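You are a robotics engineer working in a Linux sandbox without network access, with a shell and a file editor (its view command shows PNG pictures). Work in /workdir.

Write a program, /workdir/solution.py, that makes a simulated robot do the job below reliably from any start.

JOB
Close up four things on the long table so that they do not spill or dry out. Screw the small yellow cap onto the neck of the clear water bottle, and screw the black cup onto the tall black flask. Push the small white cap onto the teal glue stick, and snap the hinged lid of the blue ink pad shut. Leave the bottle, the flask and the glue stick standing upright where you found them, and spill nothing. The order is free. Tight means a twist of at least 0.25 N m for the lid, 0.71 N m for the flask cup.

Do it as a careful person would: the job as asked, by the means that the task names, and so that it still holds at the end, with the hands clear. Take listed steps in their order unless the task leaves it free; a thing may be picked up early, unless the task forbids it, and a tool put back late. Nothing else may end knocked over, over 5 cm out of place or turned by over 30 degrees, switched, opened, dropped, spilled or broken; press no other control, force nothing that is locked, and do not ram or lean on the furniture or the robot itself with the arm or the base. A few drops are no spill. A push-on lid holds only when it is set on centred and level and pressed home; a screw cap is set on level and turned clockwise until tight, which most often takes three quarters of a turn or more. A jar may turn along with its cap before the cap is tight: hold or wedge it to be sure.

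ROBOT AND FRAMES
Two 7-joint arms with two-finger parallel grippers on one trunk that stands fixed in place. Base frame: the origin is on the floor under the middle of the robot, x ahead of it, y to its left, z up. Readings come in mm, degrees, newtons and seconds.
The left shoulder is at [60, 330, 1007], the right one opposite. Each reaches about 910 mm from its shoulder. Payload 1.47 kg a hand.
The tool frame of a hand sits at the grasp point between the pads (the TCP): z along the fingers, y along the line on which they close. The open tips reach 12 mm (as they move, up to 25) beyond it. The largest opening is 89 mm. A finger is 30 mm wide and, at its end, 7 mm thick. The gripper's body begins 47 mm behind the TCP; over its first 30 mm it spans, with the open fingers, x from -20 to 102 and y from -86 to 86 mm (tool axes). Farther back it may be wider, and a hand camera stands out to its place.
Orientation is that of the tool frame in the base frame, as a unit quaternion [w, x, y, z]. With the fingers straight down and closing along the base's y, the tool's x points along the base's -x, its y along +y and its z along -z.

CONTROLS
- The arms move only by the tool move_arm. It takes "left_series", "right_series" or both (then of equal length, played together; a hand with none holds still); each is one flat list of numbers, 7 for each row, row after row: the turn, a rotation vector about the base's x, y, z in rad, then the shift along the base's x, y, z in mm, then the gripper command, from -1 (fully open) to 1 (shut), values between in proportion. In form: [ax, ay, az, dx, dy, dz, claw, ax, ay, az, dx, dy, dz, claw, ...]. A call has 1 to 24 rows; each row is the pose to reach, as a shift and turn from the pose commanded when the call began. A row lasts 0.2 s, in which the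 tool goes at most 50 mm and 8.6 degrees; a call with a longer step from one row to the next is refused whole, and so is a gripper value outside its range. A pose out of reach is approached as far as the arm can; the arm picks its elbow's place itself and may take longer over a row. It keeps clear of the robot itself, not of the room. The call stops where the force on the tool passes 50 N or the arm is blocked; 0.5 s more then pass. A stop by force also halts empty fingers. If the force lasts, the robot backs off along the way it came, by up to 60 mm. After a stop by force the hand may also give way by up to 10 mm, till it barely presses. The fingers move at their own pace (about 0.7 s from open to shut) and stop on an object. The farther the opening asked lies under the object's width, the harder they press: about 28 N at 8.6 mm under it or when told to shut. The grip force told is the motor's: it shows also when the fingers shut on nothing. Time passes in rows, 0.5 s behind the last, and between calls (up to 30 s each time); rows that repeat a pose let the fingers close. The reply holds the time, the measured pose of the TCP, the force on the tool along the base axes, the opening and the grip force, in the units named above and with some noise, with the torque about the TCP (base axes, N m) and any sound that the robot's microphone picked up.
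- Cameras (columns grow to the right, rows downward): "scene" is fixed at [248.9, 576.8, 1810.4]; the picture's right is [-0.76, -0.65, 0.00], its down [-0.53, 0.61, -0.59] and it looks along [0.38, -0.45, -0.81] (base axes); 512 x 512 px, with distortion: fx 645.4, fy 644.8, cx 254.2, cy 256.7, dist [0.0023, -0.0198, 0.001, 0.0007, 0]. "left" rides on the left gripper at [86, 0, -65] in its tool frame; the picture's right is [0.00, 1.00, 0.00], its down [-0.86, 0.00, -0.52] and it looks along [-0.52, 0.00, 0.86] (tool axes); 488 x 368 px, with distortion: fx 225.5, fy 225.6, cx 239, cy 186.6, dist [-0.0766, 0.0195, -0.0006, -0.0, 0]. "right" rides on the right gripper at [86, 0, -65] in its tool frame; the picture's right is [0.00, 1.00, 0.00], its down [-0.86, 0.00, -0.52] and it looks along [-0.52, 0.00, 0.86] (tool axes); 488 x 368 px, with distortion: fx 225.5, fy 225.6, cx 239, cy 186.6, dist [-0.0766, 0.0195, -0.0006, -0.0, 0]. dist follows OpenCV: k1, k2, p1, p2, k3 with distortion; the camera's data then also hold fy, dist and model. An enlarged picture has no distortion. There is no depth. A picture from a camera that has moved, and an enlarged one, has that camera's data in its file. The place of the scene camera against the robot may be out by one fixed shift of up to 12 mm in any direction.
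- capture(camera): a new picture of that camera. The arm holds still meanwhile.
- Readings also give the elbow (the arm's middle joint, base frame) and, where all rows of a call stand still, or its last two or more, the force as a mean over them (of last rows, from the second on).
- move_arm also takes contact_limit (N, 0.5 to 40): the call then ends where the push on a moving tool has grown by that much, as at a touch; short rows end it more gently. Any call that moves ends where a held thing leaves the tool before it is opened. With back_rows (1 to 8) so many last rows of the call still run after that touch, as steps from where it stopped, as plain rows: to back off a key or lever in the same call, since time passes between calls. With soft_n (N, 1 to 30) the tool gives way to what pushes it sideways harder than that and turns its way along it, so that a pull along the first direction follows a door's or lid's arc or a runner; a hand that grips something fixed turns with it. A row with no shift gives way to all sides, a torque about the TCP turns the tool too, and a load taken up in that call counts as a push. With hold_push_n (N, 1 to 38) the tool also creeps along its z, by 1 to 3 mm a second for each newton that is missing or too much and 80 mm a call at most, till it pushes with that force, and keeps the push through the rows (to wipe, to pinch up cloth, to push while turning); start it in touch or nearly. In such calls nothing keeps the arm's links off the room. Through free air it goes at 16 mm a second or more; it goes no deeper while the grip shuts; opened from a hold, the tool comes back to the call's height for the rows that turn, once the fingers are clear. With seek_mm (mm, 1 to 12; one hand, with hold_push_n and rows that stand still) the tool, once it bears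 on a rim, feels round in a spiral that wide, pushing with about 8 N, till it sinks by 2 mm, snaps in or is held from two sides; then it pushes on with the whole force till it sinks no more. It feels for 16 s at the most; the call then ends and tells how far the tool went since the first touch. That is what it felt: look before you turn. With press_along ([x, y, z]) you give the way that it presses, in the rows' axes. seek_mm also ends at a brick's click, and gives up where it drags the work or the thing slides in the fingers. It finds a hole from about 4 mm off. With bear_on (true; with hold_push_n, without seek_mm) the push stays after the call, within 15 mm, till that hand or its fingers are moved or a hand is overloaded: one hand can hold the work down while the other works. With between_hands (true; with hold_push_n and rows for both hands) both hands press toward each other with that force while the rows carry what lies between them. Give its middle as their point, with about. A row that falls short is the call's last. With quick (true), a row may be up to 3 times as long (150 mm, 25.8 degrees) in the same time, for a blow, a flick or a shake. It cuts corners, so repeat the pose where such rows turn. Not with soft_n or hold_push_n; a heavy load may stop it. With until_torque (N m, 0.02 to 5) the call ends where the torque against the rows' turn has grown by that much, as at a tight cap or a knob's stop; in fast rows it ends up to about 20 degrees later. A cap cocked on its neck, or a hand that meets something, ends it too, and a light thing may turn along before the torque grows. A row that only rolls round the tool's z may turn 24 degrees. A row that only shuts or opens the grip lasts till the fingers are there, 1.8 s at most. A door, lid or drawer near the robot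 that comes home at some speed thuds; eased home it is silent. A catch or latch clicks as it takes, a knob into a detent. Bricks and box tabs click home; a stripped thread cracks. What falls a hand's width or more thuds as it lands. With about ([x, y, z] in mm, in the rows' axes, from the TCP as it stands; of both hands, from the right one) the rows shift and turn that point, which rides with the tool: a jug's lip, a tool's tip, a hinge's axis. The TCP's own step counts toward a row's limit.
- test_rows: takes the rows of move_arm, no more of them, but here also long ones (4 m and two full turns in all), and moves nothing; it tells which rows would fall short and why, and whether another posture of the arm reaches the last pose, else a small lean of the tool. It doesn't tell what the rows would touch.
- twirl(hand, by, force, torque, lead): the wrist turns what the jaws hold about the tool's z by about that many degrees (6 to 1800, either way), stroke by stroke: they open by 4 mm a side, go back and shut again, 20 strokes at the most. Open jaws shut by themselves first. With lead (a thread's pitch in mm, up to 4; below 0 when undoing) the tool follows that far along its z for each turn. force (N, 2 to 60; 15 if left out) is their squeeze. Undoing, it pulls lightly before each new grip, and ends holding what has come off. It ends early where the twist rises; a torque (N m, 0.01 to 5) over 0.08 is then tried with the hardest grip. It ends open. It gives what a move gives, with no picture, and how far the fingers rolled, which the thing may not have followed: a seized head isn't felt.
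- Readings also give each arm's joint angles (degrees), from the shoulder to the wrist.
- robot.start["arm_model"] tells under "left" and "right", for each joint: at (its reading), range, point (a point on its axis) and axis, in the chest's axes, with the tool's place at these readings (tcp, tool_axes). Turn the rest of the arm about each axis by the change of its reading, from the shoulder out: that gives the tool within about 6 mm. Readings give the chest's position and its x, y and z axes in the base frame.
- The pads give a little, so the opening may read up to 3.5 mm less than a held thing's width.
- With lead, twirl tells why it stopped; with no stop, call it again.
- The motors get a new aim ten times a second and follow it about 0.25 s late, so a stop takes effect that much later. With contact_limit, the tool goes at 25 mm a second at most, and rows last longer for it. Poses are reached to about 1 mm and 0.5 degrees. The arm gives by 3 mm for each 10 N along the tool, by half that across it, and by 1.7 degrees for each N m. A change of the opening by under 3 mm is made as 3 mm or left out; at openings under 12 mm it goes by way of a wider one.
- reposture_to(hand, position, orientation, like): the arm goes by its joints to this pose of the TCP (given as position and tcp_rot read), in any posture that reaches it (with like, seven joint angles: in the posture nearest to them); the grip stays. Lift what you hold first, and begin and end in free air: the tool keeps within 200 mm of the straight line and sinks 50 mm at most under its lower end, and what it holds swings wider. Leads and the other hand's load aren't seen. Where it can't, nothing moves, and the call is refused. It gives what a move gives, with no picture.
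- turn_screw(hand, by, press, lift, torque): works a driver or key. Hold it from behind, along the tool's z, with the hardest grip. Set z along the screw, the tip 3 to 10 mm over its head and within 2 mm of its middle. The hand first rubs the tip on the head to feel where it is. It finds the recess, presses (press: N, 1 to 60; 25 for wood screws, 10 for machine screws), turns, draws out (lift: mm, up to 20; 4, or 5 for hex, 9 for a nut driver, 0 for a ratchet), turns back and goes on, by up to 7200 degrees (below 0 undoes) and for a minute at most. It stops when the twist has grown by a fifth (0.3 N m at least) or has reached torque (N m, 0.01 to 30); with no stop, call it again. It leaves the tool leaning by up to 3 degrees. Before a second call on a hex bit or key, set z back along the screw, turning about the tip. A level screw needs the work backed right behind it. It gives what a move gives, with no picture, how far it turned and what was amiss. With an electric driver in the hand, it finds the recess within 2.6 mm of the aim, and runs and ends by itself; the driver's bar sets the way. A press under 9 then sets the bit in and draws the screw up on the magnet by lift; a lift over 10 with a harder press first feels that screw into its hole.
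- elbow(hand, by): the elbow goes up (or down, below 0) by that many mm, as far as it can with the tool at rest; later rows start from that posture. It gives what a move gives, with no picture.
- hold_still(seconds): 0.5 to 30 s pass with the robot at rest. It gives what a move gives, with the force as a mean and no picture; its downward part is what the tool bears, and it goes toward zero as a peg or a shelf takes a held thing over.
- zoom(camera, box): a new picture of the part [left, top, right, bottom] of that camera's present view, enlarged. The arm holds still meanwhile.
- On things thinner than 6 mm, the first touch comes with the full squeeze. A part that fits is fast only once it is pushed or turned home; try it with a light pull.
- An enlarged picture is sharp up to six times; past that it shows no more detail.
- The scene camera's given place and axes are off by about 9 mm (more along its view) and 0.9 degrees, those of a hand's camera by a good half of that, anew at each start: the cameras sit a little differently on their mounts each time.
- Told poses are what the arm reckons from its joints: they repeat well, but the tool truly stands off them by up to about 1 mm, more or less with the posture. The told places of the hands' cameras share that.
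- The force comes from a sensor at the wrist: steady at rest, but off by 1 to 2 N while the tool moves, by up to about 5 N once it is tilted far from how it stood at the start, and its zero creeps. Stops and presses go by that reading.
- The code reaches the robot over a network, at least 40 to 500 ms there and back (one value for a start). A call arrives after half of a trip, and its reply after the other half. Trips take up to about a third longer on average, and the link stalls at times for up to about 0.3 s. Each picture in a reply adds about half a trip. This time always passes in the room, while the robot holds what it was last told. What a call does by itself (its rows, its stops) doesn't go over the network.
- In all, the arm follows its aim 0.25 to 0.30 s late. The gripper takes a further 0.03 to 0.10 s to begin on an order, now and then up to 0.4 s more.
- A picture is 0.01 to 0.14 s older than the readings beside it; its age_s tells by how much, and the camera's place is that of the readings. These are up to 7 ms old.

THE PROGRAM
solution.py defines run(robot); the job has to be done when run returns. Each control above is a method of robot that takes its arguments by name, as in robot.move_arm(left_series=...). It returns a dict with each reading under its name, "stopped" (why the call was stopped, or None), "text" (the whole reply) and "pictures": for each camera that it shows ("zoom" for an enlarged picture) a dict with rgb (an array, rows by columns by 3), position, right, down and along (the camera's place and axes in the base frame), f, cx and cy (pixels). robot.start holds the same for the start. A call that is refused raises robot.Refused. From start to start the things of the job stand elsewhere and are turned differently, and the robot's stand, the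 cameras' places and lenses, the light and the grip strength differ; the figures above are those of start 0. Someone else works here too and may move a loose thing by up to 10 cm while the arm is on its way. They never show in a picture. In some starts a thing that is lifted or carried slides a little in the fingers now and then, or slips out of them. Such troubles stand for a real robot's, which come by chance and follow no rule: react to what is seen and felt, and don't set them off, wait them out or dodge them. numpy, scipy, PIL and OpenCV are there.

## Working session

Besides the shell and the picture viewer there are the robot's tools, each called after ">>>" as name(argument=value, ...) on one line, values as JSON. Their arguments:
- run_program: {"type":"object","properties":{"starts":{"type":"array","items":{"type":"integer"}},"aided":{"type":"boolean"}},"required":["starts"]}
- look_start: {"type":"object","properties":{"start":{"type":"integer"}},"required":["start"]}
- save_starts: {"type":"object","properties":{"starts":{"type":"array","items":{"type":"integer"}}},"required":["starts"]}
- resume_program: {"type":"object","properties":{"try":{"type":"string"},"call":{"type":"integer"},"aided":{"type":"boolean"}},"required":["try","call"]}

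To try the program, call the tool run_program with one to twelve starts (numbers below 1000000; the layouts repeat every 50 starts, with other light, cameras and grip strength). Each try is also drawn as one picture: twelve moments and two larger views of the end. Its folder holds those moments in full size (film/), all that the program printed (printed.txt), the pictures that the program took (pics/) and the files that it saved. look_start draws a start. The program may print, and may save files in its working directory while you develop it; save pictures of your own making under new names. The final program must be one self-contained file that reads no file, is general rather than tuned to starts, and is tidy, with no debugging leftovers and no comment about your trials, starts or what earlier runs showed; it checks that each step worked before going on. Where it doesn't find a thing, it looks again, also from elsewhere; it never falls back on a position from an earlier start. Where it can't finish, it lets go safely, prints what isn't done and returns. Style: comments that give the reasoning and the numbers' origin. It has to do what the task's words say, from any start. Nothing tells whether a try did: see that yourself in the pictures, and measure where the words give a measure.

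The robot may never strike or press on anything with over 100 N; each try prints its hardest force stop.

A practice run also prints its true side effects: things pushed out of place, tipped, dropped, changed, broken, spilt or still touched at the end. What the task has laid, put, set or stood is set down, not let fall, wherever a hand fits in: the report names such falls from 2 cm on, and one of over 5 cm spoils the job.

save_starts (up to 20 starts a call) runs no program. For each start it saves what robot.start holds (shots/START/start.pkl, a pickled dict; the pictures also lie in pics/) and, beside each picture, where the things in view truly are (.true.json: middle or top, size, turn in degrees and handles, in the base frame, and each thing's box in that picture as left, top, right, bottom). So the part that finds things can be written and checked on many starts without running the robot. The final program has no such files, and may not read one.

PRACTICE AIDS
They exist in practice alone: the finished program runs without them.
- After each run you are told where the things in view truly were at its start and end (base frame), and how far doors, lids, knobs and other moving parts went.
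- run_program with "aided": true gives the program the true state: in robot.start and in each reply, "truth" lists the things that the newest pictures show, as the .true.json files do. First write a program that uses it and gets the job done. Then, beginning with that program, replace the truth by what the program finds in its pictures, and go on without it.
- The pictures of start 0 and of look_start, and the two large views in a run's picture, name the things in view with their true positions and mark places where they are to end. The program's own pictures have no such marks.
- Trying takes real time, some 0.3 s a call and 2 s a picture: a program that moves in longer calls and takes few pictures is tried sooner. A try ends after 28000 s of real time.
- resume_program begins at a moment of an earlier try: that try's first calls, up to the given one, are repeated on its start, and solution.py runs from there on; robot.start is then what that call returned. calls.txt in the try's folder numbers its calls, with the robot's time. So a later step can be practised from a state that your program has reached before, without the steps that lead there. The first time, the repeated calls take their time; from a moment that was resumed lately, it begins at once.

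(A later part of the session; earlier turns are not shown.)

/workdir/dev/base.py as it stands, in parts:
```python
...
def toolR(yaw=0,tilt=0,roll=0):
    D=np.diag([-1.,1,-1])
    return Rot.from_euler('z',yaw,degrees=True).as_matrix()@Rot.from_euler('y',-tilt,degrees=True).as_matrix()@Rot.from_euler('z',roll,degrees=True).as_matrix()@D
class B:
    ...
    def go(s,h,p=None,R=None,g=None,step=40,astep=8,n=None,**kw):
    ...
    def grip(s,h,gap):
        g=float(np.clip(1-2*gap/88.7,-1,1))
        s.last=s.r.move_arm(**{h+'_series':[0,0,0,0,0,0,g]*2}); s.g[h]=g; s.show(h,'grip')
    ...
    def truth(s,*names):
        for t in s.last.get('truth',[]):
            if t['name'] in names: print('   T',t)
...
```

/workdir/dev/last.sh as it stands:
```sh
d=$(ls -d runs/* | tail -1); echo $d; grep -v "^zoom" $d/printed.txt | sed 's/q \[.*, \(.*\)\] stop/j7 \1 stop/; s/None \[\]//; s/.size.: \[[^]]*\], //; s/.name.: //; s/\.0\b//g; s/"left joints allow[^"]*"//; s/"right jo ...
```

View /workdir/dev/m.png

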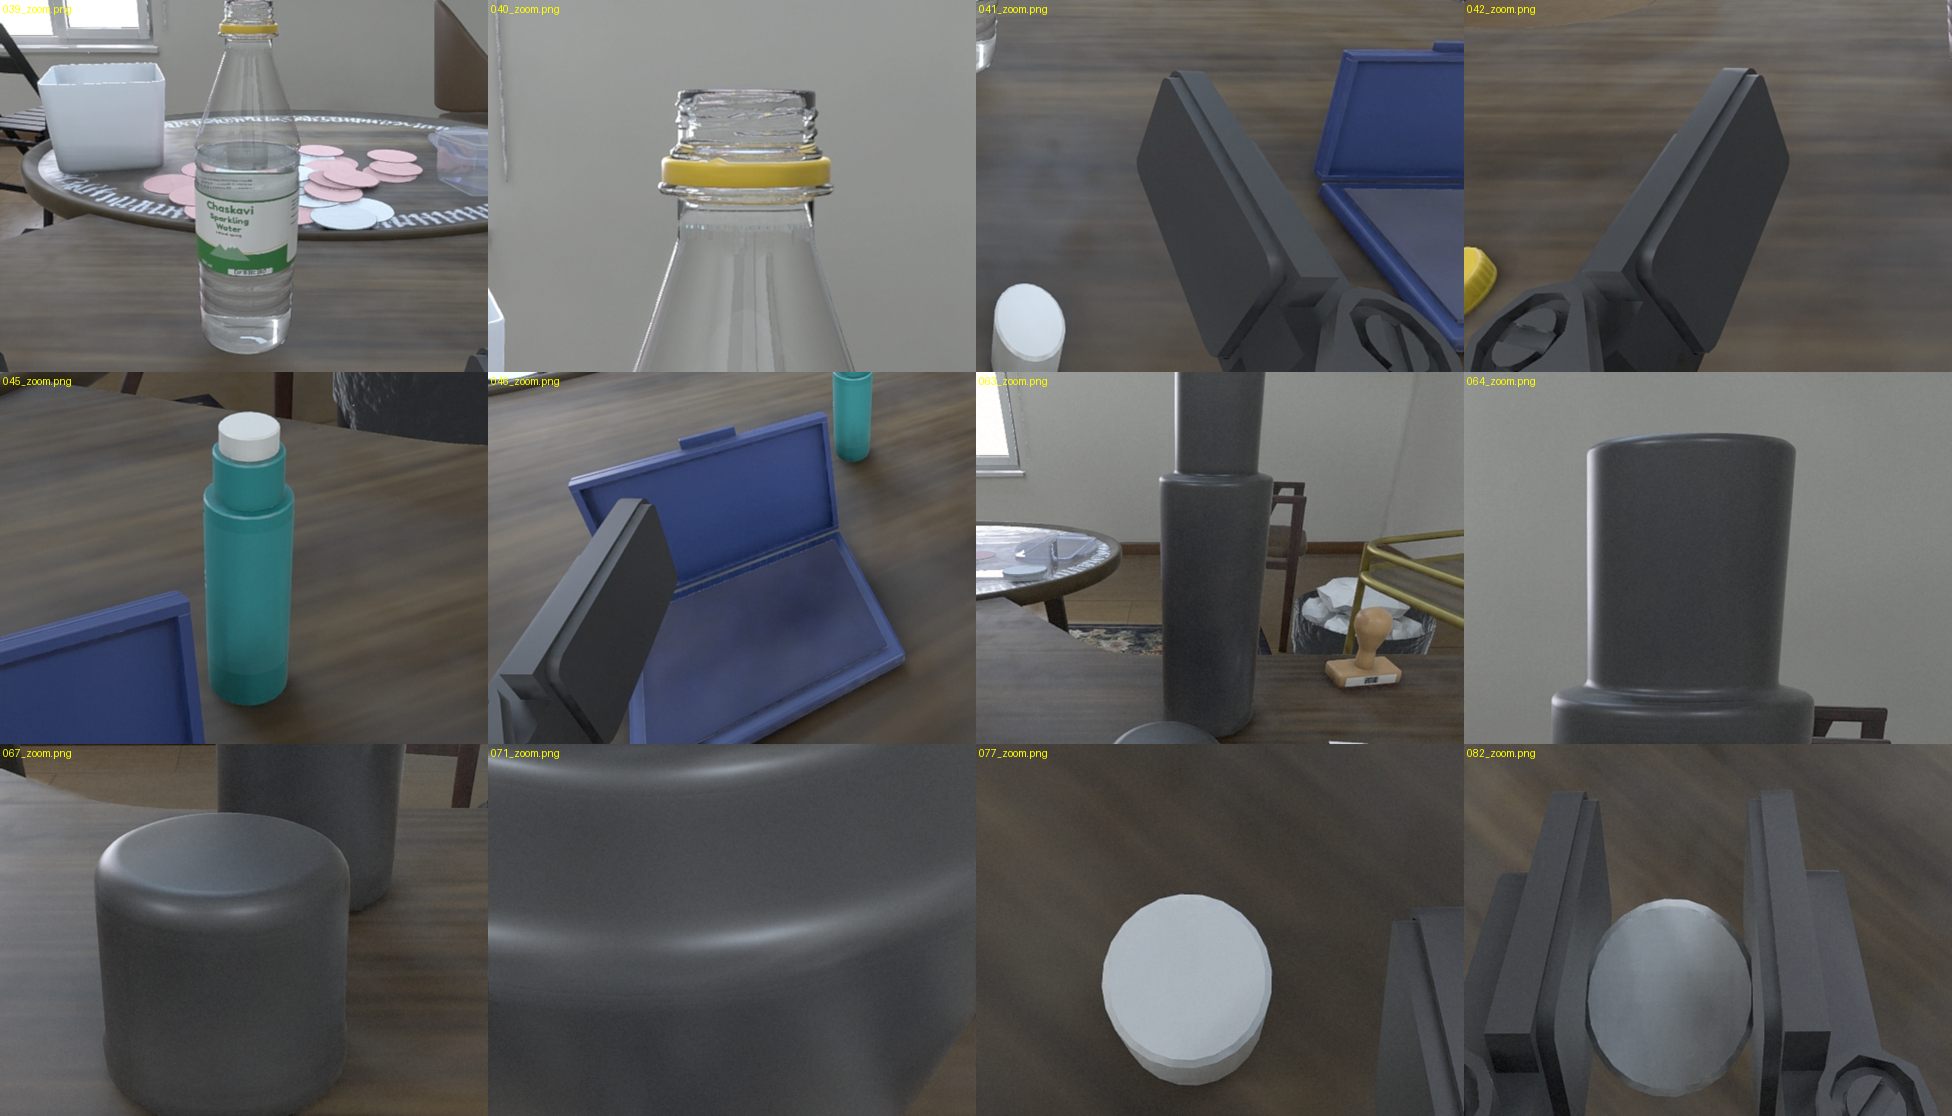

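```bash
cd /workdir; grep "^go right\|^repost right" runs/011_start0/printed.txt | sed -n '5,9p' | cut -c1-200; awk '$2>101 && $2<109' runs/011_start0/calls.txt; cat dev/kin.py dev/base.py > solution.py; cat >> solution.py <<'E'
def run(robot):
    b=B(robot)
    L,Rr='left','right'
    Z=np.array([0,0,1.]); b.g[Rr]=0
    def T(): b.last=robot.capture(camera=Rr); b.truth('glue stick cap')
    T()
    b.grip(Rr,30); T()
    b.grip(Rr,0); T()
    b.go(Rr,b.p[Rr]+Z*10,step=5); T()
    b.go(Rr,b.p[Rr]+Z*140); T()
    print(' '*3000)
E
```

```text
go right t 82.7 p [600.4, -347.7, 900.2] F [0.0, 0.0, 0.2] T [0.02, 0.0, 0.0] gap 88.7 0.1 q [20.2, 18.8, -24.5, 106.1, 9.0, 57.3, 81.0] stop None []
go right t 87.8 p [519.9, -347.1, 860.6] F [0.7, -0.3, 1.1] T [0.0, 0.15, 0.06] gap 88.7 0.0 q [69.7, 105.6, -54.4, 150.7, 43.3, -87.2, 87.4] stop None []
go right t 90.2 p [479.7, -348.3, 769.6] F [0.5, -0.3, 1.0] T [0.01, 0.16, 0.05] gap 88.7 0.0 q [71.5, 108.7, -41.2, 149.1, 46.4, -88.3, 84.8] stop None []
go right t 92.1 p [480.2, -347.5, 866.7] F [0.4, -0.3, 0.8] T [0.02, 0.12, 0.05] gap 88.7 0.0 q [76.6, 117.7, -76.9, 165.2, 2.2, -94.8, 113.1] stop None []
go right t 94.3 p [720.7, -379.5, 837.1] F [0.2, -0.1, 0.9] T [0.01, 0.14, 0.03] gap 88.7 0.1 q [44.5, 93.7, -81.9, 113.6, -15.7, -68.8, 92.3] stop None []
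60 101.2 s move_arm
61 102.5 s move_arm
62 102.8 s zoom
63 104.7 s move_arm
64 106.3 s move_arm
65 107.8 s move_arm
66 108.1 s zoom
```

>>> resume_program(try="runs/011_start0", call=63, aided=true)

```text
start 0: the program ran to its end; ended at 112 s after 9 calls; force stops 1, the hardest at 50 N; side effects: glue stick/cap is still touched; picture: runs/012_start0/film.png
truly, at the start (base frame, mm): water bottle middle [825.0, 236.0, 826.0], turned -110.0 degrees; vacuum flask middle [757.0, -381.0, 846.0], turned 134.0 degrees; glue stick middle [772.0, -104.0, 764.0], turned 121.0 degrees; ink pad lid middle [717.0, -10.0, 764.0], turned to 100.0 degrees (shut 0.0, open 174.0)
truly, at the end (base frame, mm): water bottle middle [825.0, 236.0, 826.0], turned -110.0 degrees; vacuum flask middle [757.0, -381.0, 846.0], turned 134.0 degrees; glue stick middle [772.0, -104.0, 764.0], turned 121.0 degrees; ink pad lid middle [717.0, -10.0, 764.0], turned to 100.0 degrees (shut 0.0, open 174.0); glue stick cap middle [630.0, 210.0, 885.0], turned -90.0 degrees; ink pad middle [670.0, -10.0, 725.0], turned -90.0 degrees; lid middle [650.0, 470.0, 726.0], turned -90.0 degrees; card disc middle [1018.0, 132.0, 723.0], turned -92.0 degrees; card disc middle [1030.0, 238.0, 721.0], turned 78.0 degrees; card disc middle [1032.0, 187.0, 722.0], turned 109.0 degrees; card disc middle [1038.0, 267.0, 723.0], turned 19.0 degrees
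truly, parts that move: ink pad lid turns from 0 (shut) to 174 (open) degrees: 100 at the start, 100 to 100 on the way, 100 at the end; kitchen scale tare button slides from 0 (shut) to 2 (open) mm: -0 at the start, -0 to -0 on the way, -0 at the end; dial turns from 0 (shut) to 355 (open) degrees: 0 at the start, 0 to 0 on the way, 0 at the end
```

```bash
cd /workdir; sh dev/last.sh 150 | head -12
```

```text
runs/012_start0
   T {'glue stick cap', 'centre': [630, 210, 734], 'yaw': -90, 'tilt': 0, 'foot_top_z': [720, 749]}
grip right t 106.5 p [630.7, 209.7, 750.7] F [0.5, -0.5, 0.5] T [0, 0.08, 0.09] gap 29.9 0 j7 86.1 stop 
   T {'glue stick cap', 'centre': [630, 210, 734], 'yaw': -90, 'tilt': 0, 'foot_top_z': [720, 749]}
grip right t 108.2 p [630.7, 209.7, 750.7] F [0.4, -0.4, 0.4] T [-0.01, 0.08, 0.08] gap 24.5 28.5 j7 86.1 stop 
   T {'glue stick cap', 'centre': [630, 210, 735], 'yaw': -90, 'tilt': 0, 'foot_top_z': [720, 749]}
go right t 109.8 p [630.6, 209.7, 760.9] F [0.4, -0.7, 0.2] T [0.04, 0.05, 0.1] gap 24.5 27.9 j7 86.2 stop 
   T {'glue stick cap', 'centre': [630, 210, 745], 'yaw': -90, 'tilt': 0, 'foot_top_z': [730, 759]}
go right t 111.9 p [631, 210.1, 901.4] F [0.5, -0.5, 0.3] T [0.02, 0.07, 0.09] gap 24.5 27.7 j7 112 stop 
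   T {'glue stick cap', 'centre': [630, 210, 885], 'yaw': -90, 'tilt': 0, 'foot_top_z': [870, 899]}
                                                                                                                                                      
```

```bash
cd /workdir; python3 - <<'E'
import pickle
for n,r in pickle.load(open('runs/011_start0/log.pkl','rb'))[-4:]:
    print(n,[(t['centre'],t['tilt'],t['yaw']) for t in r['truth'] if t['name']=='glue stick cap'])
E
cat dev/kin.py dev/base.py > solution.py; cat >> solution.py <<'E'
def run(robot):
    b=B(robot)
    L,Rr='left','right'
    Z=np.array([0,0,1.])
    def T(): b.last=robot.capture(camera=Rr); b.truth('glue stick cap')
    T()
    b.go(Rr,b.p[Rr]+Z*10,step=5); T()
    b.go(Rr,b.p[Rr]+Z*140); T()
    b.go(Rr,[750,-104,880],toolR(15,30,180)); T()
    b.go(Rr,[772,-104,846]); T()
    for i in range(24):
        b.go(Rr,b.p[Rr]-Z*(2 if i>5 else 6),n=2); print(b.last.get('heard')); b.truth('glue stick cap')
        if b.last['right_wrist_force'][2]>22: break
    b.last=robot.capture(camera=Rr); b.truth('glue stick','glue stick cap')
    b.go(Rr,[772,-104,830],step=5); b.last=robot.capture(camera=Rr); b.truth('glue stick','glue stick cap')
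    print(' '*3000)
E
```

```text
wcap [([630.0, 210.0, 734.0], 0, -90.0)]
held [([630.0, 210.0, 884.0], 0, -90.0)]
glue [([743.0, -106.0, 866.0], 27, -112.0)]
over [([765.0, -106.0, 832.0], 27, -112.0)]
```

>>> resume_program(try="runs/011_start0", call=64, aided=true)

```text
start 0: the program ran to its end; ended at 147 s after 36 calls; force stops 0; side effects: ink pad was pushed out of place; glue stick/cap is still touched; picture: runs/013_start0/film.png
truly, at the start (base frame, mm): water bottle middle [825.0, 236.0, 826.0], turned -110.0 degrees; vacuum flask middle [757.0, -381.0, 846.0], turned 134.0 degrees; glue stick middle [772.0, -104.0, 764.0], turned 121.0 degrees; ink pad lid middle [717.0, -10.0, 764.0], turned to 100.0 degrees (shut 0.0, open 174.0)
truly, at the end (base frame, mm): water bottle middle [825.0, 236.0, 826.0], turned -110.0 degrees; vacuum flask middle [757.0, -381.0, 846.0], turned 134.0 degrees; glue stick middle [772.0, -104.0, 764.0], turned 121.0 degrees; ink pad lid middle [679.0, -10.0, 746.0], turned to 145.4 degrees (shut 0.0, open 174.0); glue stick cap middle [715.0, -29.0, 850.0], turned -107.0 degrees; ink pad middle [610.0, -7.0, 725.0], turned -92.0 degrees; flask cup middle [630.0, -348.0, 753.0], turned -90.0 degrees; card disc middle [1018.0, 132.0, 723.0], turned -92.0 degrees; card disc middle [1043.0, 107.0, 721.0], turned 92.0 degrees; card disc middle [1032.0, 187.0, 722.0], turned 109.0 degrees; purple-seal clip box middle [1117.0, -86.0, 754.0], turned -84.0 degrees; card disc middle [1076.0, 156.0, 722.0], turned -165.0 degrees; card disc middle [1090.0, 131.0, 725.0], turned 95.0 degrees; lid middle [650.0, 470.0, 726.0], turned -90.0 degrees; card disc middle [1030.0, 238.0, 721.0], turned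 78.0 degrees; card disc middle [1125.0, -108.0, 731.0], turned 165.0 degrees
truly, parts that move: ink pad lid turns from 0 (shut) to 174 (open) degrees: 100 at the start, 99.9 to 145.4 on the way, 145.4 at the end
```

```bash
cd /workdir; sh dev/last.sh 150 | sed 's/ gap / g/; s/go left t/L/; s/go right t/R/' | tr '\n' '~' | sed "s/stop ~\([a-zA-Z]*\)~   T {'glue stick cap', 'centre':/ \1 /g; s/j7 [-0-9.]*//g; s/'yaw': [-0-9]*, //g; s/foot_top_z//g" | tr '~' '\n' | head -44
```

```text
runs/013_start0
   T {'glue stick cap', 'centre': [630, 210, 735], 'tilt': 0, '': [720, 749]}
R 107.8 p [631, 209.8, 761.5] F [0.4, -0.5, 0.3] T [0.02, 0.06, 0.09] g24.5 27.9  stop 
   T {'glue stick cap', 'centre': [630, 210, 745], 'tilt': 0, '': [731, 760]}
R 109.8 p [631.3, 209.5, 900.3] F [1.3, -0.5, -0.4] T [0.04, 0.08, 0.14] g24.5 27.8  stop 
   T {'glue stick cap', 'centre': [630, 210, 885], 'tilt': 0, '': [871, 900]}
R 112.4 p [719, -27.2, 884.1] F [0, -0.3, 0.2] T [0.04, 0.01, 0.03] g24.5 27.9  stop 
   T {'glue stick cap', 'centre': [714, -29, 869], 'tilt': 20, '': [849, 889]}
R 113.8 p [720.3, -28.7, 880.9] F [0.3, -0.3, 0] T [0.03, 0.04, 0.03] g24.5 28  stop 
   T {'glue stick cap', 'centre': [715, -30, 866], 'tilt': 20, '': [846, 886]}
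R 115.3 p [720.3, -28, 875] F [0.3, -0.5, 0.3] T [0.05, 0.05, 0.05] g24.5 27.9   None  [715, -30, 860], 'tilt': 20, '': [841, 880]}
R 116.5 p [720.3, -27.5, 868.5] F [0.2, -0.2, 0.4] T [0.01, 0.06, 0.03] g24.5 28   None  [715, -29, 854], 'tilt': 20, '': [834, 873]}
R 117.7 p [720.5, -28, 862.4] F [0.3, -0.3, 0.3] T [0.03, 0.07, 0.03] g24.5 28.1   None  [715, -30, 848], 'tilt': 20, '': [828, 867]}
R 118.9 p [720.4, -28, 856.9] F [0.2, -0.3, 0.2] T [0.03, 0.05, 0.03] g24.5 28.1   None  [715, -30, 842], 'tilt': 20, '': [822, 862]}
R 120.1 p [720.5, -28.1, 851] F [0.2, -0.3, 0.4] T [0.03, 0.06, 0.04] g24.5 28.2   None  [715, -30, 836], 'tilt': 20, '': [816, 856]}
R 121.3 p [720.4, -28.1, 844.4] F [0.2, -0.6, 0.3] T [0.06, 0.05, 0.05] g24.5 28.1   None  [715, -30, 830], 'tilt': 20, '': [810, 849]}
R 122.5 p [720.6, -28.3, 842.6] F [0.2, -0.3, 0.2] T [0.04, 0.05, 0.03] g24.5 28   None  [715, -30, 828], 'tilt': 20, '': [808, 847]}
R 123.8 p [720.2, -27.6, 841.2] F [0.2, -0.4, 1] T [0.03, 0.09, 0.05] g24.5 27.6   None  [715, -29, 826], 'tilt': 20, '': [807, 846]}
R 125 p [720.7, -28.2, 838.8] F [0.3, -0.3, 0.4] T [0.02, 0.07, 0.03] g24.5 28.2   None  [715, -30, 824], 'tilt': 20, '': [804, 844]}
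R 126.2 p [720.7, -28.3, 836.5] F [0.3, -0.2, 0.3] T [0.02, 0.06, 0.03] g24.5 27.9   None  [715, -30, 822], 'tilt': 20, '': [802, 841]}
R 127.4 p [720.8, -28.1, 834.4] F [0.3, -0.2, 0.3] T [0.03, 0.05, 0.03] g24.5 28.3   None  [715, -30, 820], 'tilt': 20, '': [800, 839]}
R 128.5 p [720.7, -28.6, 833.5] F [0.2, -0.1, 0.2] T [0.02, 0.03, 0.02] g24.5 28.6   None  [715, -30, 818], 'tilt': 20, '': [799, 838]}
R 129.7 p [720.2, -28, 832.2] F [0.7, -1, 2.7] T [0.02, 0.03, 0.03] g24.5 27.6   None  [715, -30, 817], 'tilt': 20, '': [798, 837]}
R 130.9 p [720.9, -28, 832.1] F [1.1, -0.9, 5.3] T [0.04, 0.01, 0.03] g24.5 28   None  [715, -29, 817], 'tilt': 20, '': [798, 837]}
R 132.1 p [721.1, -28, 831.9] F [1.7, -0.2, 7.8] T [0.04, 0, 0.01] g24.5 28   None  [716, -29, 817], 'tilt': 20, '': [797, 837]}
R 133.3 p [721.8, -27.8, 831.6] F [2.4, -1, 10] T [0.02, -0.01, 0.01] g24.5 28   None  [716, -29, 817], 'tilt': 20, '': [797, 836]}
R 134.5 p [722, -27.7, 831.4] F [3, -0.3, 12.5] T [0.07, -0.04, 0.01] g24.5 27.6   None  [717, -29, 817], 'tilt': 20, '': [797, 836]}
R 135.7 p [723, -27.8, 830.9] F [4, -0.3, 14.8] T [0.09, -0.05, 0.02] g24.5 28   None  [718, -29, 816], 'tilt': 19, '': [797, 836]}
R 136.9 p [723.3, -27.8, 830.7] F [4.2, -0.8, 16.1] T [0.06, -0.08, 0.01] g24.5 27.9   None  [718, -29, 816], 'tilt': 19, '': [797, 835]}
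R 138.1 p [723.5, -27.8, 830.4] F [5, -0.4, 18.3] T [0.09, -0.12, 0] g24.5 27.8   None  [718, -29, 816], 'tilt': 19, '': [796, 835]}
R 139.3 p [724.2, -27.8, 830.1] F [6.1, -0.2, 20.5] T [0.07, -0.13, -0.02] g24.5 27.7   None  [719, -29, 815], 'tilt': 19, '': [796, 835]}
R 140.5 p [720.5, -26.9, 815.5] F [-0.1, -0.1, 1.9] T [-0.02, 0.1, 0.01] g24.5 28.1   None  [715, -28, 801], 'tilt': 20, '': [781, 820]}
R 141.7 p [720.3, -27.9, 810.5] F [0.2, -0.4, 0.4] T [0.04, 0.05, 0.04] g24.5 27.9   None  [715, -29, 796], 'tilt': 20, '': [776, 815]}
R 142.8 p [720.7, -27.6, 808.6] F [0.3, -0.4, 0.4] T [0.04, 0.06, 0.05] g24.5 28.2   None  [715, -29, 794], 'tilt': 20, '': [774, 813]}
   T {'glue stick', 'centre': [772, -104, 764], 'tilt': 0, '': [720, 809]}
   T {'glue stick cap', 'centre': [715, -29, 794], 'tilt': 20, '': [774, 813]}
R 146.4 p [720.6, -28.2, 865] F [0.4, -0.2, 0.3] T [0.01, 0.08, 0.03] g24.5 28.2  stop 
   T {'glue stick', 'centre': [772, -104, 764], 'tilt': 0, '': [720, 809]}
   T {'glue stick cap', 'centre': [715, -29, 850], 'tilt': 20, '': [831, 870]}
                                                                                                                                                      
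```

```bash
cd /workdir; ls; ls dev runs; cat dev/base.py; cat dev/kin.py; cat dev/cam.py; cat dev/last.sh; cat dev/mont.py
```

```text
dev
pics
runs
shots
solution.py
start0
dev:
base.py
cam.py
kin.py
last.sh
m.png
mont.py
plan.png
plan.py
scene_0.png
scene_18.png
scene_27.png
scene_36.png
scene_45.png
scene_9.png
summ.py

runs:
002_start1
005_start0
006_start44
007_start44
008_start44
009_start44
010_start44
011_start0
012_start0
013_start0
import numpy as np, pickle, json
from scipy.spatial.transform import Rotation as Rot
def quatR(q): return Rot.from_quat([q[1],q[2],q[3],q[0]]).as_matrix()
def toolR(yaw=0,tilt=0,roll=0):
    D=np.diag([-1.,1,-1])
    return Rot.from_euler('z',yaw,degrees=True).as_matrix()@Rot.from_euler('y',-tilt,degrees=True).as_matrix()@Rot.from_euler('z',roll,degrees=True).as_matrix()@D
class B:
    def __init__(s,robot):
        s.r=robot; s.last=robot.start
        s.p={h:np.array(s.last[h+'_position'],float) for h in('left','right')}
        s.R={h:quatR(s.last[h+'_tcp_rot']) for h in('left','right')}
        s.g={h:(-1 if s.last[h+'_finger_gap']>85 else 1) for h in('left','right')}
        s.log=[]
    def show(s,h,tag=''):
        l=s.last
        print(tag,h,'t',l['time'],'p',l[h+'_position'],'F',l[h+'_wrist_force'],'T',l[h+'_wrist_torque'],'gap',l[h+'_finger_gap'],l[h+'_finger_force'],'q',l[h+'_joint angles'],'stop',l['stopped'],list(l.get('pictures',{})))
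    def go(s,h,p=None,R=None,g=None,step=40,astep=8,n=None,**kw):
        p=s.p[h] if p is None else np.array(p,float); R=s.R[h] if R is None else R; g=s.g[h] if g is None else g
        rv=Rot.from_matrix(R@s.R[h].T).as_rotvec(); d=p-s.p[h]
        N=n or int(max(1,np.ceil(np.linalg.norm(d)/step),np.ceil(np.degrees(np.linalg.norm(rv))/astep)))
        k=0
        while k<N:
            m=min(24,N-k); rows=[]
            for i in range(1,m+1): rows+=list(rv*i/N)+list(d*i/N)+[g]
            s.last=s.r.move_arm(**{h+'_series':[float(x) for x in rows]},**kw); k+=m
            if s.last['stopped']: break
        s.g[h]=g
        if s.last['stopped'] or kw:
            s.p[h]=np.array(s.last[h+'_position'],float); s.R[h]=quatR(s.last[h+'_tcp_rot'])
        else: s.p[h]=p; s.R[h]=R
        s.show(h,'go')
        return s.last
    def zoom_at(s,cam,P,half,name=None):
        c=s.cams[cam] if cam=='scene' else s.camof(cam)
        d=np.array(P)-c['position']; z=d@c['along']
        u=c['cx']+c['f']*(d@c['right'])/z; v=c['cy']+c['f']*(d@c['down'])/z; w=half*c['f']/z
        W,H=(512,512) if cam=='scene' else (488,368)
        box=[max(0,u-w),max(0,v-w),min(W,u+w),min(H,v+w)]
        try: r=s.r.zoom(camera=cam,box=[int(x) for x in box])
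        except Exception as e: print('zoom refused',cam,box,e); return
        print('zoom',name,cam,[int(x) for x in box],{k:(v if k!='rgb' else v.shape) for k,v in r['pictures']['zoom'].items()})
        s.log.append((name,r)); return r
    @property
    def cams(s): return s.r.start['pictures']
    def camof(s,h):
        R=s.R[h]; return dict(position=s.p[h]+R@[86,0,-65],right=R@[0,1,0],down=R@[-.856,0,-.517],along=R@[-.517,0,.856],f=225.5,cx=239,cy=186.6)
    def grip(s,h,gap):
        g=float(np.clip(1-2*gap/88.7,-1,1))
        s.last=s.r.move_arm(**{h+'_series':[0,0,0,0,0,0,g]*2}); s.g[h]=g; s.show(h,'grip')
    def sync(s,h):
        s.p[h]=np.array(s.last[h+'_position'],float); s.R[h]=quatR(s.last[h+'_tcp_rot'])
    def truth(s,*names):
        for t in s.last.get('truth',[]):
            if t['name'] in names: print('   T',t)
    def extra(s):
        print('   X',[l for l in s.last['text'].split('\n') if not l.startswith(('left_','right_','chest','time'))], {k:v for k,v in s.last.items() if not k.startswith(('left_','right_','chest','time','text','truth','pictures'))})
def RZ(a): return Rot.from_euler('z',a,degrees=True).as_matrix()
def repost(b,h,p,R,seed=None):
    k=Kin(b.r.start,h); p=np.array(p,float); sg=1 if h=='right' else -1
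    az=np.degrees(np.arctan2(p[1]+330*sg,p[0]-60)); best=None
    for sd in ([seed] if seed else [[az*sg,10,0,100,j5,j6,j7] for j5,j6 in((0,70),(150,30),(-150,30)) for j7 in(-120,0,120)]):
        q=k.ik(p,R,sd)
        if q is None: continue
        c=np.sum(np.maximum(0,35-np.minimum(q-k.rng[:,0],k.rng[:,1]-q))**2)+0.1*q[2]**2
        if best is None or c<best[0]: best=(c,q)
    x,y,z,w=Rot.from_matrix(R).as_quat()
    b.last=b.r.reposture_to(hand=h,position=[float(a) for a in p],orientation=[float(a) for a in (w,x,y,z)],like=[float(a) for a in best[1]])
    b.p[h]=p;b.R[h]=R; print('like',best[1].round()); b.show(h,'repost'); b.extra()
import numpy as np
from scipy.spatial.transform import Rotation as Rot
class Kin:
    def __init__(s,start,h):
        m=start['arm_model'][h]; o=np.array(start['chest position']); A=np.array(start['chest axes']).T
        s.at=np.array(m['at']); s.rng=np.array(m['range']); s.pt=np.array(m['point'])@A.T+o; s.ax=np.array(m['axis'])@A.T
        s.ax/=np.linalg.norm(s.ax,axis=1)[:,None]
        s.tcp=A@m['tcp']+o; s.R=A@np.array(m['tool_axes']).T
    def fk(s,q):
        Rs=Rot.from_rotvec(s.ax*np.radians(q-s.at)[:,None]).as_matrix()
        R=np.eye(3);t=np.zeros(3);P=[];W=[]
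        for i in range(7):
            P.append(R@s.pt[i]+t);W.append(R@s.ax[i])
            t=t+R@(s.pt[i]-Rs[i]@s.pt[i]);R=R@Rs[i]
        return R@s.tcp+t,R@s.R,np.array(P),np.array(W)
    def ik(s,p,R,q,it=60):
        q=np.array(q,float)
        for _ in range(it):
            p0,R0,P,W=s.fk(q)
            e=np.r_[(p-p0)/300,Rot.from_matrix(R@R0.T).as_rotvec()]
            if np.linalg.norm(e)<1e-3: return q
            J=np.r_[np.cross(W,p0-P).T/300,W.T]
            e*=min(1,0.4/np.linalg.norm(e))
            q=np.clip(q+np.degrees(J.T@np.linalg.solve(J@J.T+0.003*np.eye(6),e)),s.rng[:,0]+5,s.rng[:,1]-5)
        return None
import numpy as np
def proj(c,P):
    d=np.asarray(P,float)-c['position']; z=d@c['along']; x=d@c['right']/z; y=d@c['down']/z
    if 'dist' in c:
        k1,k2,p1,p2,k3=c['dist']; r=x*x+y*y; s=1+r*(k1+r*(k2+r*k3))
        x,y=x*s+2*p1*x*y+p2*(r+2*x*x), y*s+p1*(r+2*y*y)+2*p2*x*y
    return np.stack([c['cx']+c['f']*x,c['cy']+c.get('fy',c['f'])*y],-1)
d=$(ls -d runs/* | tail -1); echo $d; grep -v "^zoom" $d/printed.txt | sed 's/q \[.*, \(.*\)\] stop/j7 \1 stop/; s/None \[\]//; s/.size.: \[[^]]*\], //; s/.name.: //; s/\.0\b//g; s/"left joints allow[^"]*"//; s/"right joints allow[^"]*"//' | grep -v "X \[\] {'stopped': None}" | cut -c1-${1:-260}
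import sys
from PIL import Image, ImageDraw
import numpy as np
out=sys.argv[1]; cols=int(sys.argv[2]); gain=float(sys.argv[3]); fs=sys.argv[4:]
ims=[Image.open(f).convert('RGB') for f in fs]
W=max(i.width for i in ims);H=max(i.height for i in ims)
im=Image.new('RGB',(W*cols,H*((len(ims)+cols-1)//cols)))
for k,i in enumerate(ims):
    a=(np.asarray(i)/255.)**gain
    i=Image.fromarray((a*255).astype('uint8')); ImageDraw.Draw(i).text((3,3),fs[k].split('/')[-1],fill='yellow')
    im.paste(i,(W*(k%cols),H*(k//cols)))
im.save(out)
```

```bash
cd /workdir; cat solution.py; ls runs/013_start0; cat runs/013_start0/calls.txt | tail -40
```

```text
import numpy as np
from scipy.spatial.transform import Rotation as Rot
class Kin:
    def __init__(s,start,h):
        m=start['arm_model'][h]; o=np.array(start['chest position']); A=np.array(start['chest axes']).T
        s.at=np.array(m['at']); s.rng=np.array(m['range']); s.pt=np.array(m['point'])@A.T+o; s.ax=np.array(m['axis'])@A.T
        s.ax/=np.linalg.norm(s.ax,axis=1)[:,None]
        s.tcp=A@m['tcp']+o; s.R=A@np.array(m['tool_axes']).T
    def fk(s,q):
        Rs=Rot.from_rotvec(s.ax*np.radians(q-s.at)[:,None]).as_matrix()
        R=np.eye(3);t=np.zeros(3);P=[];W=[]
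        for i in range(7):
            P.append(R@s.pt[i]+t);W.append(R@s.ax[i])
            t=t+R@(s.pt[i]-Rs[i]@s.pt[i]);R=R@Rs[i]
        return R@s.tcp+t,R@s.R,np.array(P),np.array(W)
    def ik(s,p,R,q,it=60):
        q=np.array(q,float)
        for _ in range(it):
            p0,R0,P,W=s.fk(q)
            e=np.r_[(p-p0)/300,Rot.from_matrix(R@R0.T).as_rotvec()]
            if np.linalg.norm(e)<1e-3: return q
            J=np.r_[np.cross(W,p0-P).T/300,W.T]
            e*=min(1,0.4/np.linalg.norm(e))
            q=np.clip(q+np.degrees(J.T@np.linalg.solve(J@J.T+0.003*np.eye(6),e)),s.rng[:,0]+5,s.rng[:,1]-5)
        return None
import numpy as np, pickle, json
from scipy.spatial.transform import Rotation as Rot
def quatR(q): return Rot.from_quat([q[1],q[2],q[3],q[0]]).as_matrix()
def toolR(yaw=0,tilt=0,roll=0):
    D=np.diag([-1.,1,-1])
    return Rot.from_euler('z',yaw,degrees=True).as_matrix()@Rot.from_euler('y',-tilt,degrees=True).as_matrix()@Rot.from_euler('z',roll,degrees=True).as_matrix()@D
class B:
    def __init__(s,robot):
        s.r=robot; s.last=robot.start
        s.p={h:np.array(s.last[h+'_position'],float) for h in('left','right')}
        s.R={h:quatR(s.last[h+'_tcp_rot']) for h in('left','right')}
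        s.g={h:(-1 if s.last[h+'_finger_gap']>85 else 1) for h in('left','right')}
        s.log=[]
    def show(s,h,tag=''):
        l=s.last
        print(tag,h,'t',l['time'],'p',l[h+'_position'],'F',l[h+'_wrist_force'],'T',l[h+'_wrist_torque'],'gap',l[h+'_finger_gap'],l[h+'_finger_force'],'q',l[h+'_joint angles'],'stop',l['stopped'],list(l.get('pictures',{})))
    def go(s,h,p=None,R=None,g=None,step=40,astep=8,n=None,**kw):
        p=s.p[h] if p is None else np.array(p,float); R=s.R[h] if R is None else R; g=s.g[h] if g is None else g
        rv=Rot.from_matrix(R@s.R[h].T).as_rotvec(); d=p-s.p[h]
        N=n or int(max(1,np.ceil(np.linalg.norm(d)/step),np.ceil(np.degrees(np.linalg.norm(rv))/astep)))
        k=0
        while k<N:
            m=min(24,N-k); rows=[]
            for i in range(1,m+1): rows+=list(rv*i/N)+list(d*i/N)+[g]
            s.last=s.r.move_arm(**{h+'_series':[float(x) for x in rows]},**kw); k+=m
            if s.last['stopped']: break
        s.g[h]=g
        if s.last['stopped'] or kw:
            s.p[h]=np.array(s.last[h+'_position'],float); s.R[h]=quatR(s.last[h+'_tcp_rot'])
        else: s.p[h]=p; s.R[h]=R
        s.show(h,'go')
        return s.last
    def zoom_at(s,cam,P,half,name=None):
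        c=s.cams[cam] if cam=='scene' else s.camof(cam)
        d=np.array(P)-c['position']; z=d@c['along']
        u=c['cx']+c['f']*(d@c['right'])/z; v=c['cy']+c['f']*(d@c['down'])/z; w=half*c['f']/z
        W,H=(512,512) if cam=='scene' else (488,368)
        box=[max(0,u-w),max(0,v-w),min(W,u+w),min(H,v+w)]
        try: r=s.r.zoom(camera=cam,box=[int(x) for x in box])
        except Exception as e: print('zoom refused',cam,box,e); return
        print('zoom',name,cam,[int(x) for x in box],{k:(v if k!='rgb' else v.shape) for k,v in r['pictures']['zoom'].items()})
        s.log.append((name,r)); return r
    @property
    def cams(s): return s.r.start['pictures']
    def camof(s,h):
        R=s.R[h]; return dict(position=s.p[h]+R@[86,0,-65],right=R@[0,1,0],down=R@[-.856,0,-.517],along=R@[-.517,0,.856],f=225.5,cx=239,cy=186.6)
    def grip(s,h,gap):
        g=float(np.clip(1-2*gap/88.7,-1,1))
        s.last=s.r.move_arm(**{h+'_series':[0,0,0,0,0,0,g]*2}); s.g[h]=g; s.show(h,'grip')
    def sync(s,h):
        s.p[h]=np.array(s.last[h+'_position'],float); s.R[h]=quatR(s.last[h+'_tcp_rot'])
    def truth(s,*names):
        for t in s.last.get('truth',[]):
            if t['name'] in names: print('   T',t)
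    def extra(s):
        print('   X',[l for l in s.last['text'].split('\n') if not l.startswith(('left_','right_','chest','time'))], {k:v for k,v in s.last.items() if not k.startswith(('left_','right_','chest','time','text','truth','pictures'))})
def RZ(a): return Rot.from_euler('z',a,degrees=True).as_matrix()
def repost(b,h,p,R,seed=None):
    k=Kin(b.r.start,h); p=np.array(p,float); sg=1 if h=='right' else -1
    az=np.degrees(np.arctan2(p[1]+330*sg,p[0]-60)); best=None
    for sd in ([seed] if seed else [[az*sg,10,0,100,j5,j6,j7] for j5,j6 in((0,70),(150,30),(-150,30)) for j7 in(-120,0,120)]):
        q=k.ik(p,R,sd)
        if q is None: continue
        c=np.sum(np.maximum(0,35-np.minimum(q-k.rng[:,0],k.rng[:,1]-q))**2)+0.1*q[2]**2
        if best is None or c<best[0]: best=(c,q)
    x,y,z,w=Rot.from_matrix(R).as_quat()
    b.last=b.r.reposture_to(hand=h,position=[float(a) for a in p],orientation=[float(a) for a in (w,x,y,z)],like=[float(a) for a in best[1]])
    b.p[h]=p;b.R[h]=R; print('like',best[1].round()); b.show(h,'repost'); b.extra()
def run(robot):
    b=B(robot)
    L,Rr='left','right'
    Z=np.array([0,0,1.])
    def T(): b.last=robot.capture(camera=Rr); b.truth('glue stick cap')
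    T()
    b.go(Rr,b.p[Rr]+Z*10,step=5); T()
    b.go(Rr,b.p[Rr]+Z*140); T()
    b.go(Rr,[750,-104,880],toolR(15,30,180)); T()
    b.go(Rr,[772,-104,846]); T()
    for i in range(24):
        b.go(Rr,b.p[Rr]-Z*(2 if i>5 else 6),n=2); print(b.last.get('heard')); b.truth('glue stick cap')
        if b.last['right_wrist_force'][2]>22: break
    b.last=robot.capture(camera=Rr); b.truth('glue stick','glue stick cap')
    b.go(Rr,[772,-104,830],step=5); b.last=robot.capture(camera=Rr); b.truth('glue stick','glue stick cap')
    print(' '*3000)
calls.txt
film
film.png
pics
printed.txt
solution.py
61 102.5 s move_arm
62 102.8 s zoom
63 104.7 s move_arm
64 106.3 s move_arm
65 106.5 s capture
66 107.8 s move_arm
67 108.1 s capture
68 109.8 s move_arm
69 110.0 s capture
70 112.4 s move_arm
71 112.6 s capture
72 113.8 s move_arm
73 114.0 s capture
74 115.3 s move_arm
75 116.5 s move_arm
76 117.7 s move_arm
77 118.9 s move_arm
78 120.1 s move_arm
79 121.3 s move_arm
80 122.5 s move_arm
81 123.8 s move_arm
82 125.0 s move_arm
83 126.2 s move_arm
84 127.4 s move_arm
85 128.5 s move_arm
86 129.7 s move_arm
87 130.9 s move_arm
88 132.1 s move_arm
89 133.3 s move_arm
90 134.5 s move_arm
91 135.7 s move_arm
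92 136.9 s move_arm
93 138.1 s move_arm
94 139.3 s move_arm
95 140.5 s move_arm
96 141.7 s move_arm
97 142.8 s move_arm
98 143.1 s capture
99 146.4 s move_arm
100 146.6 s capture
```

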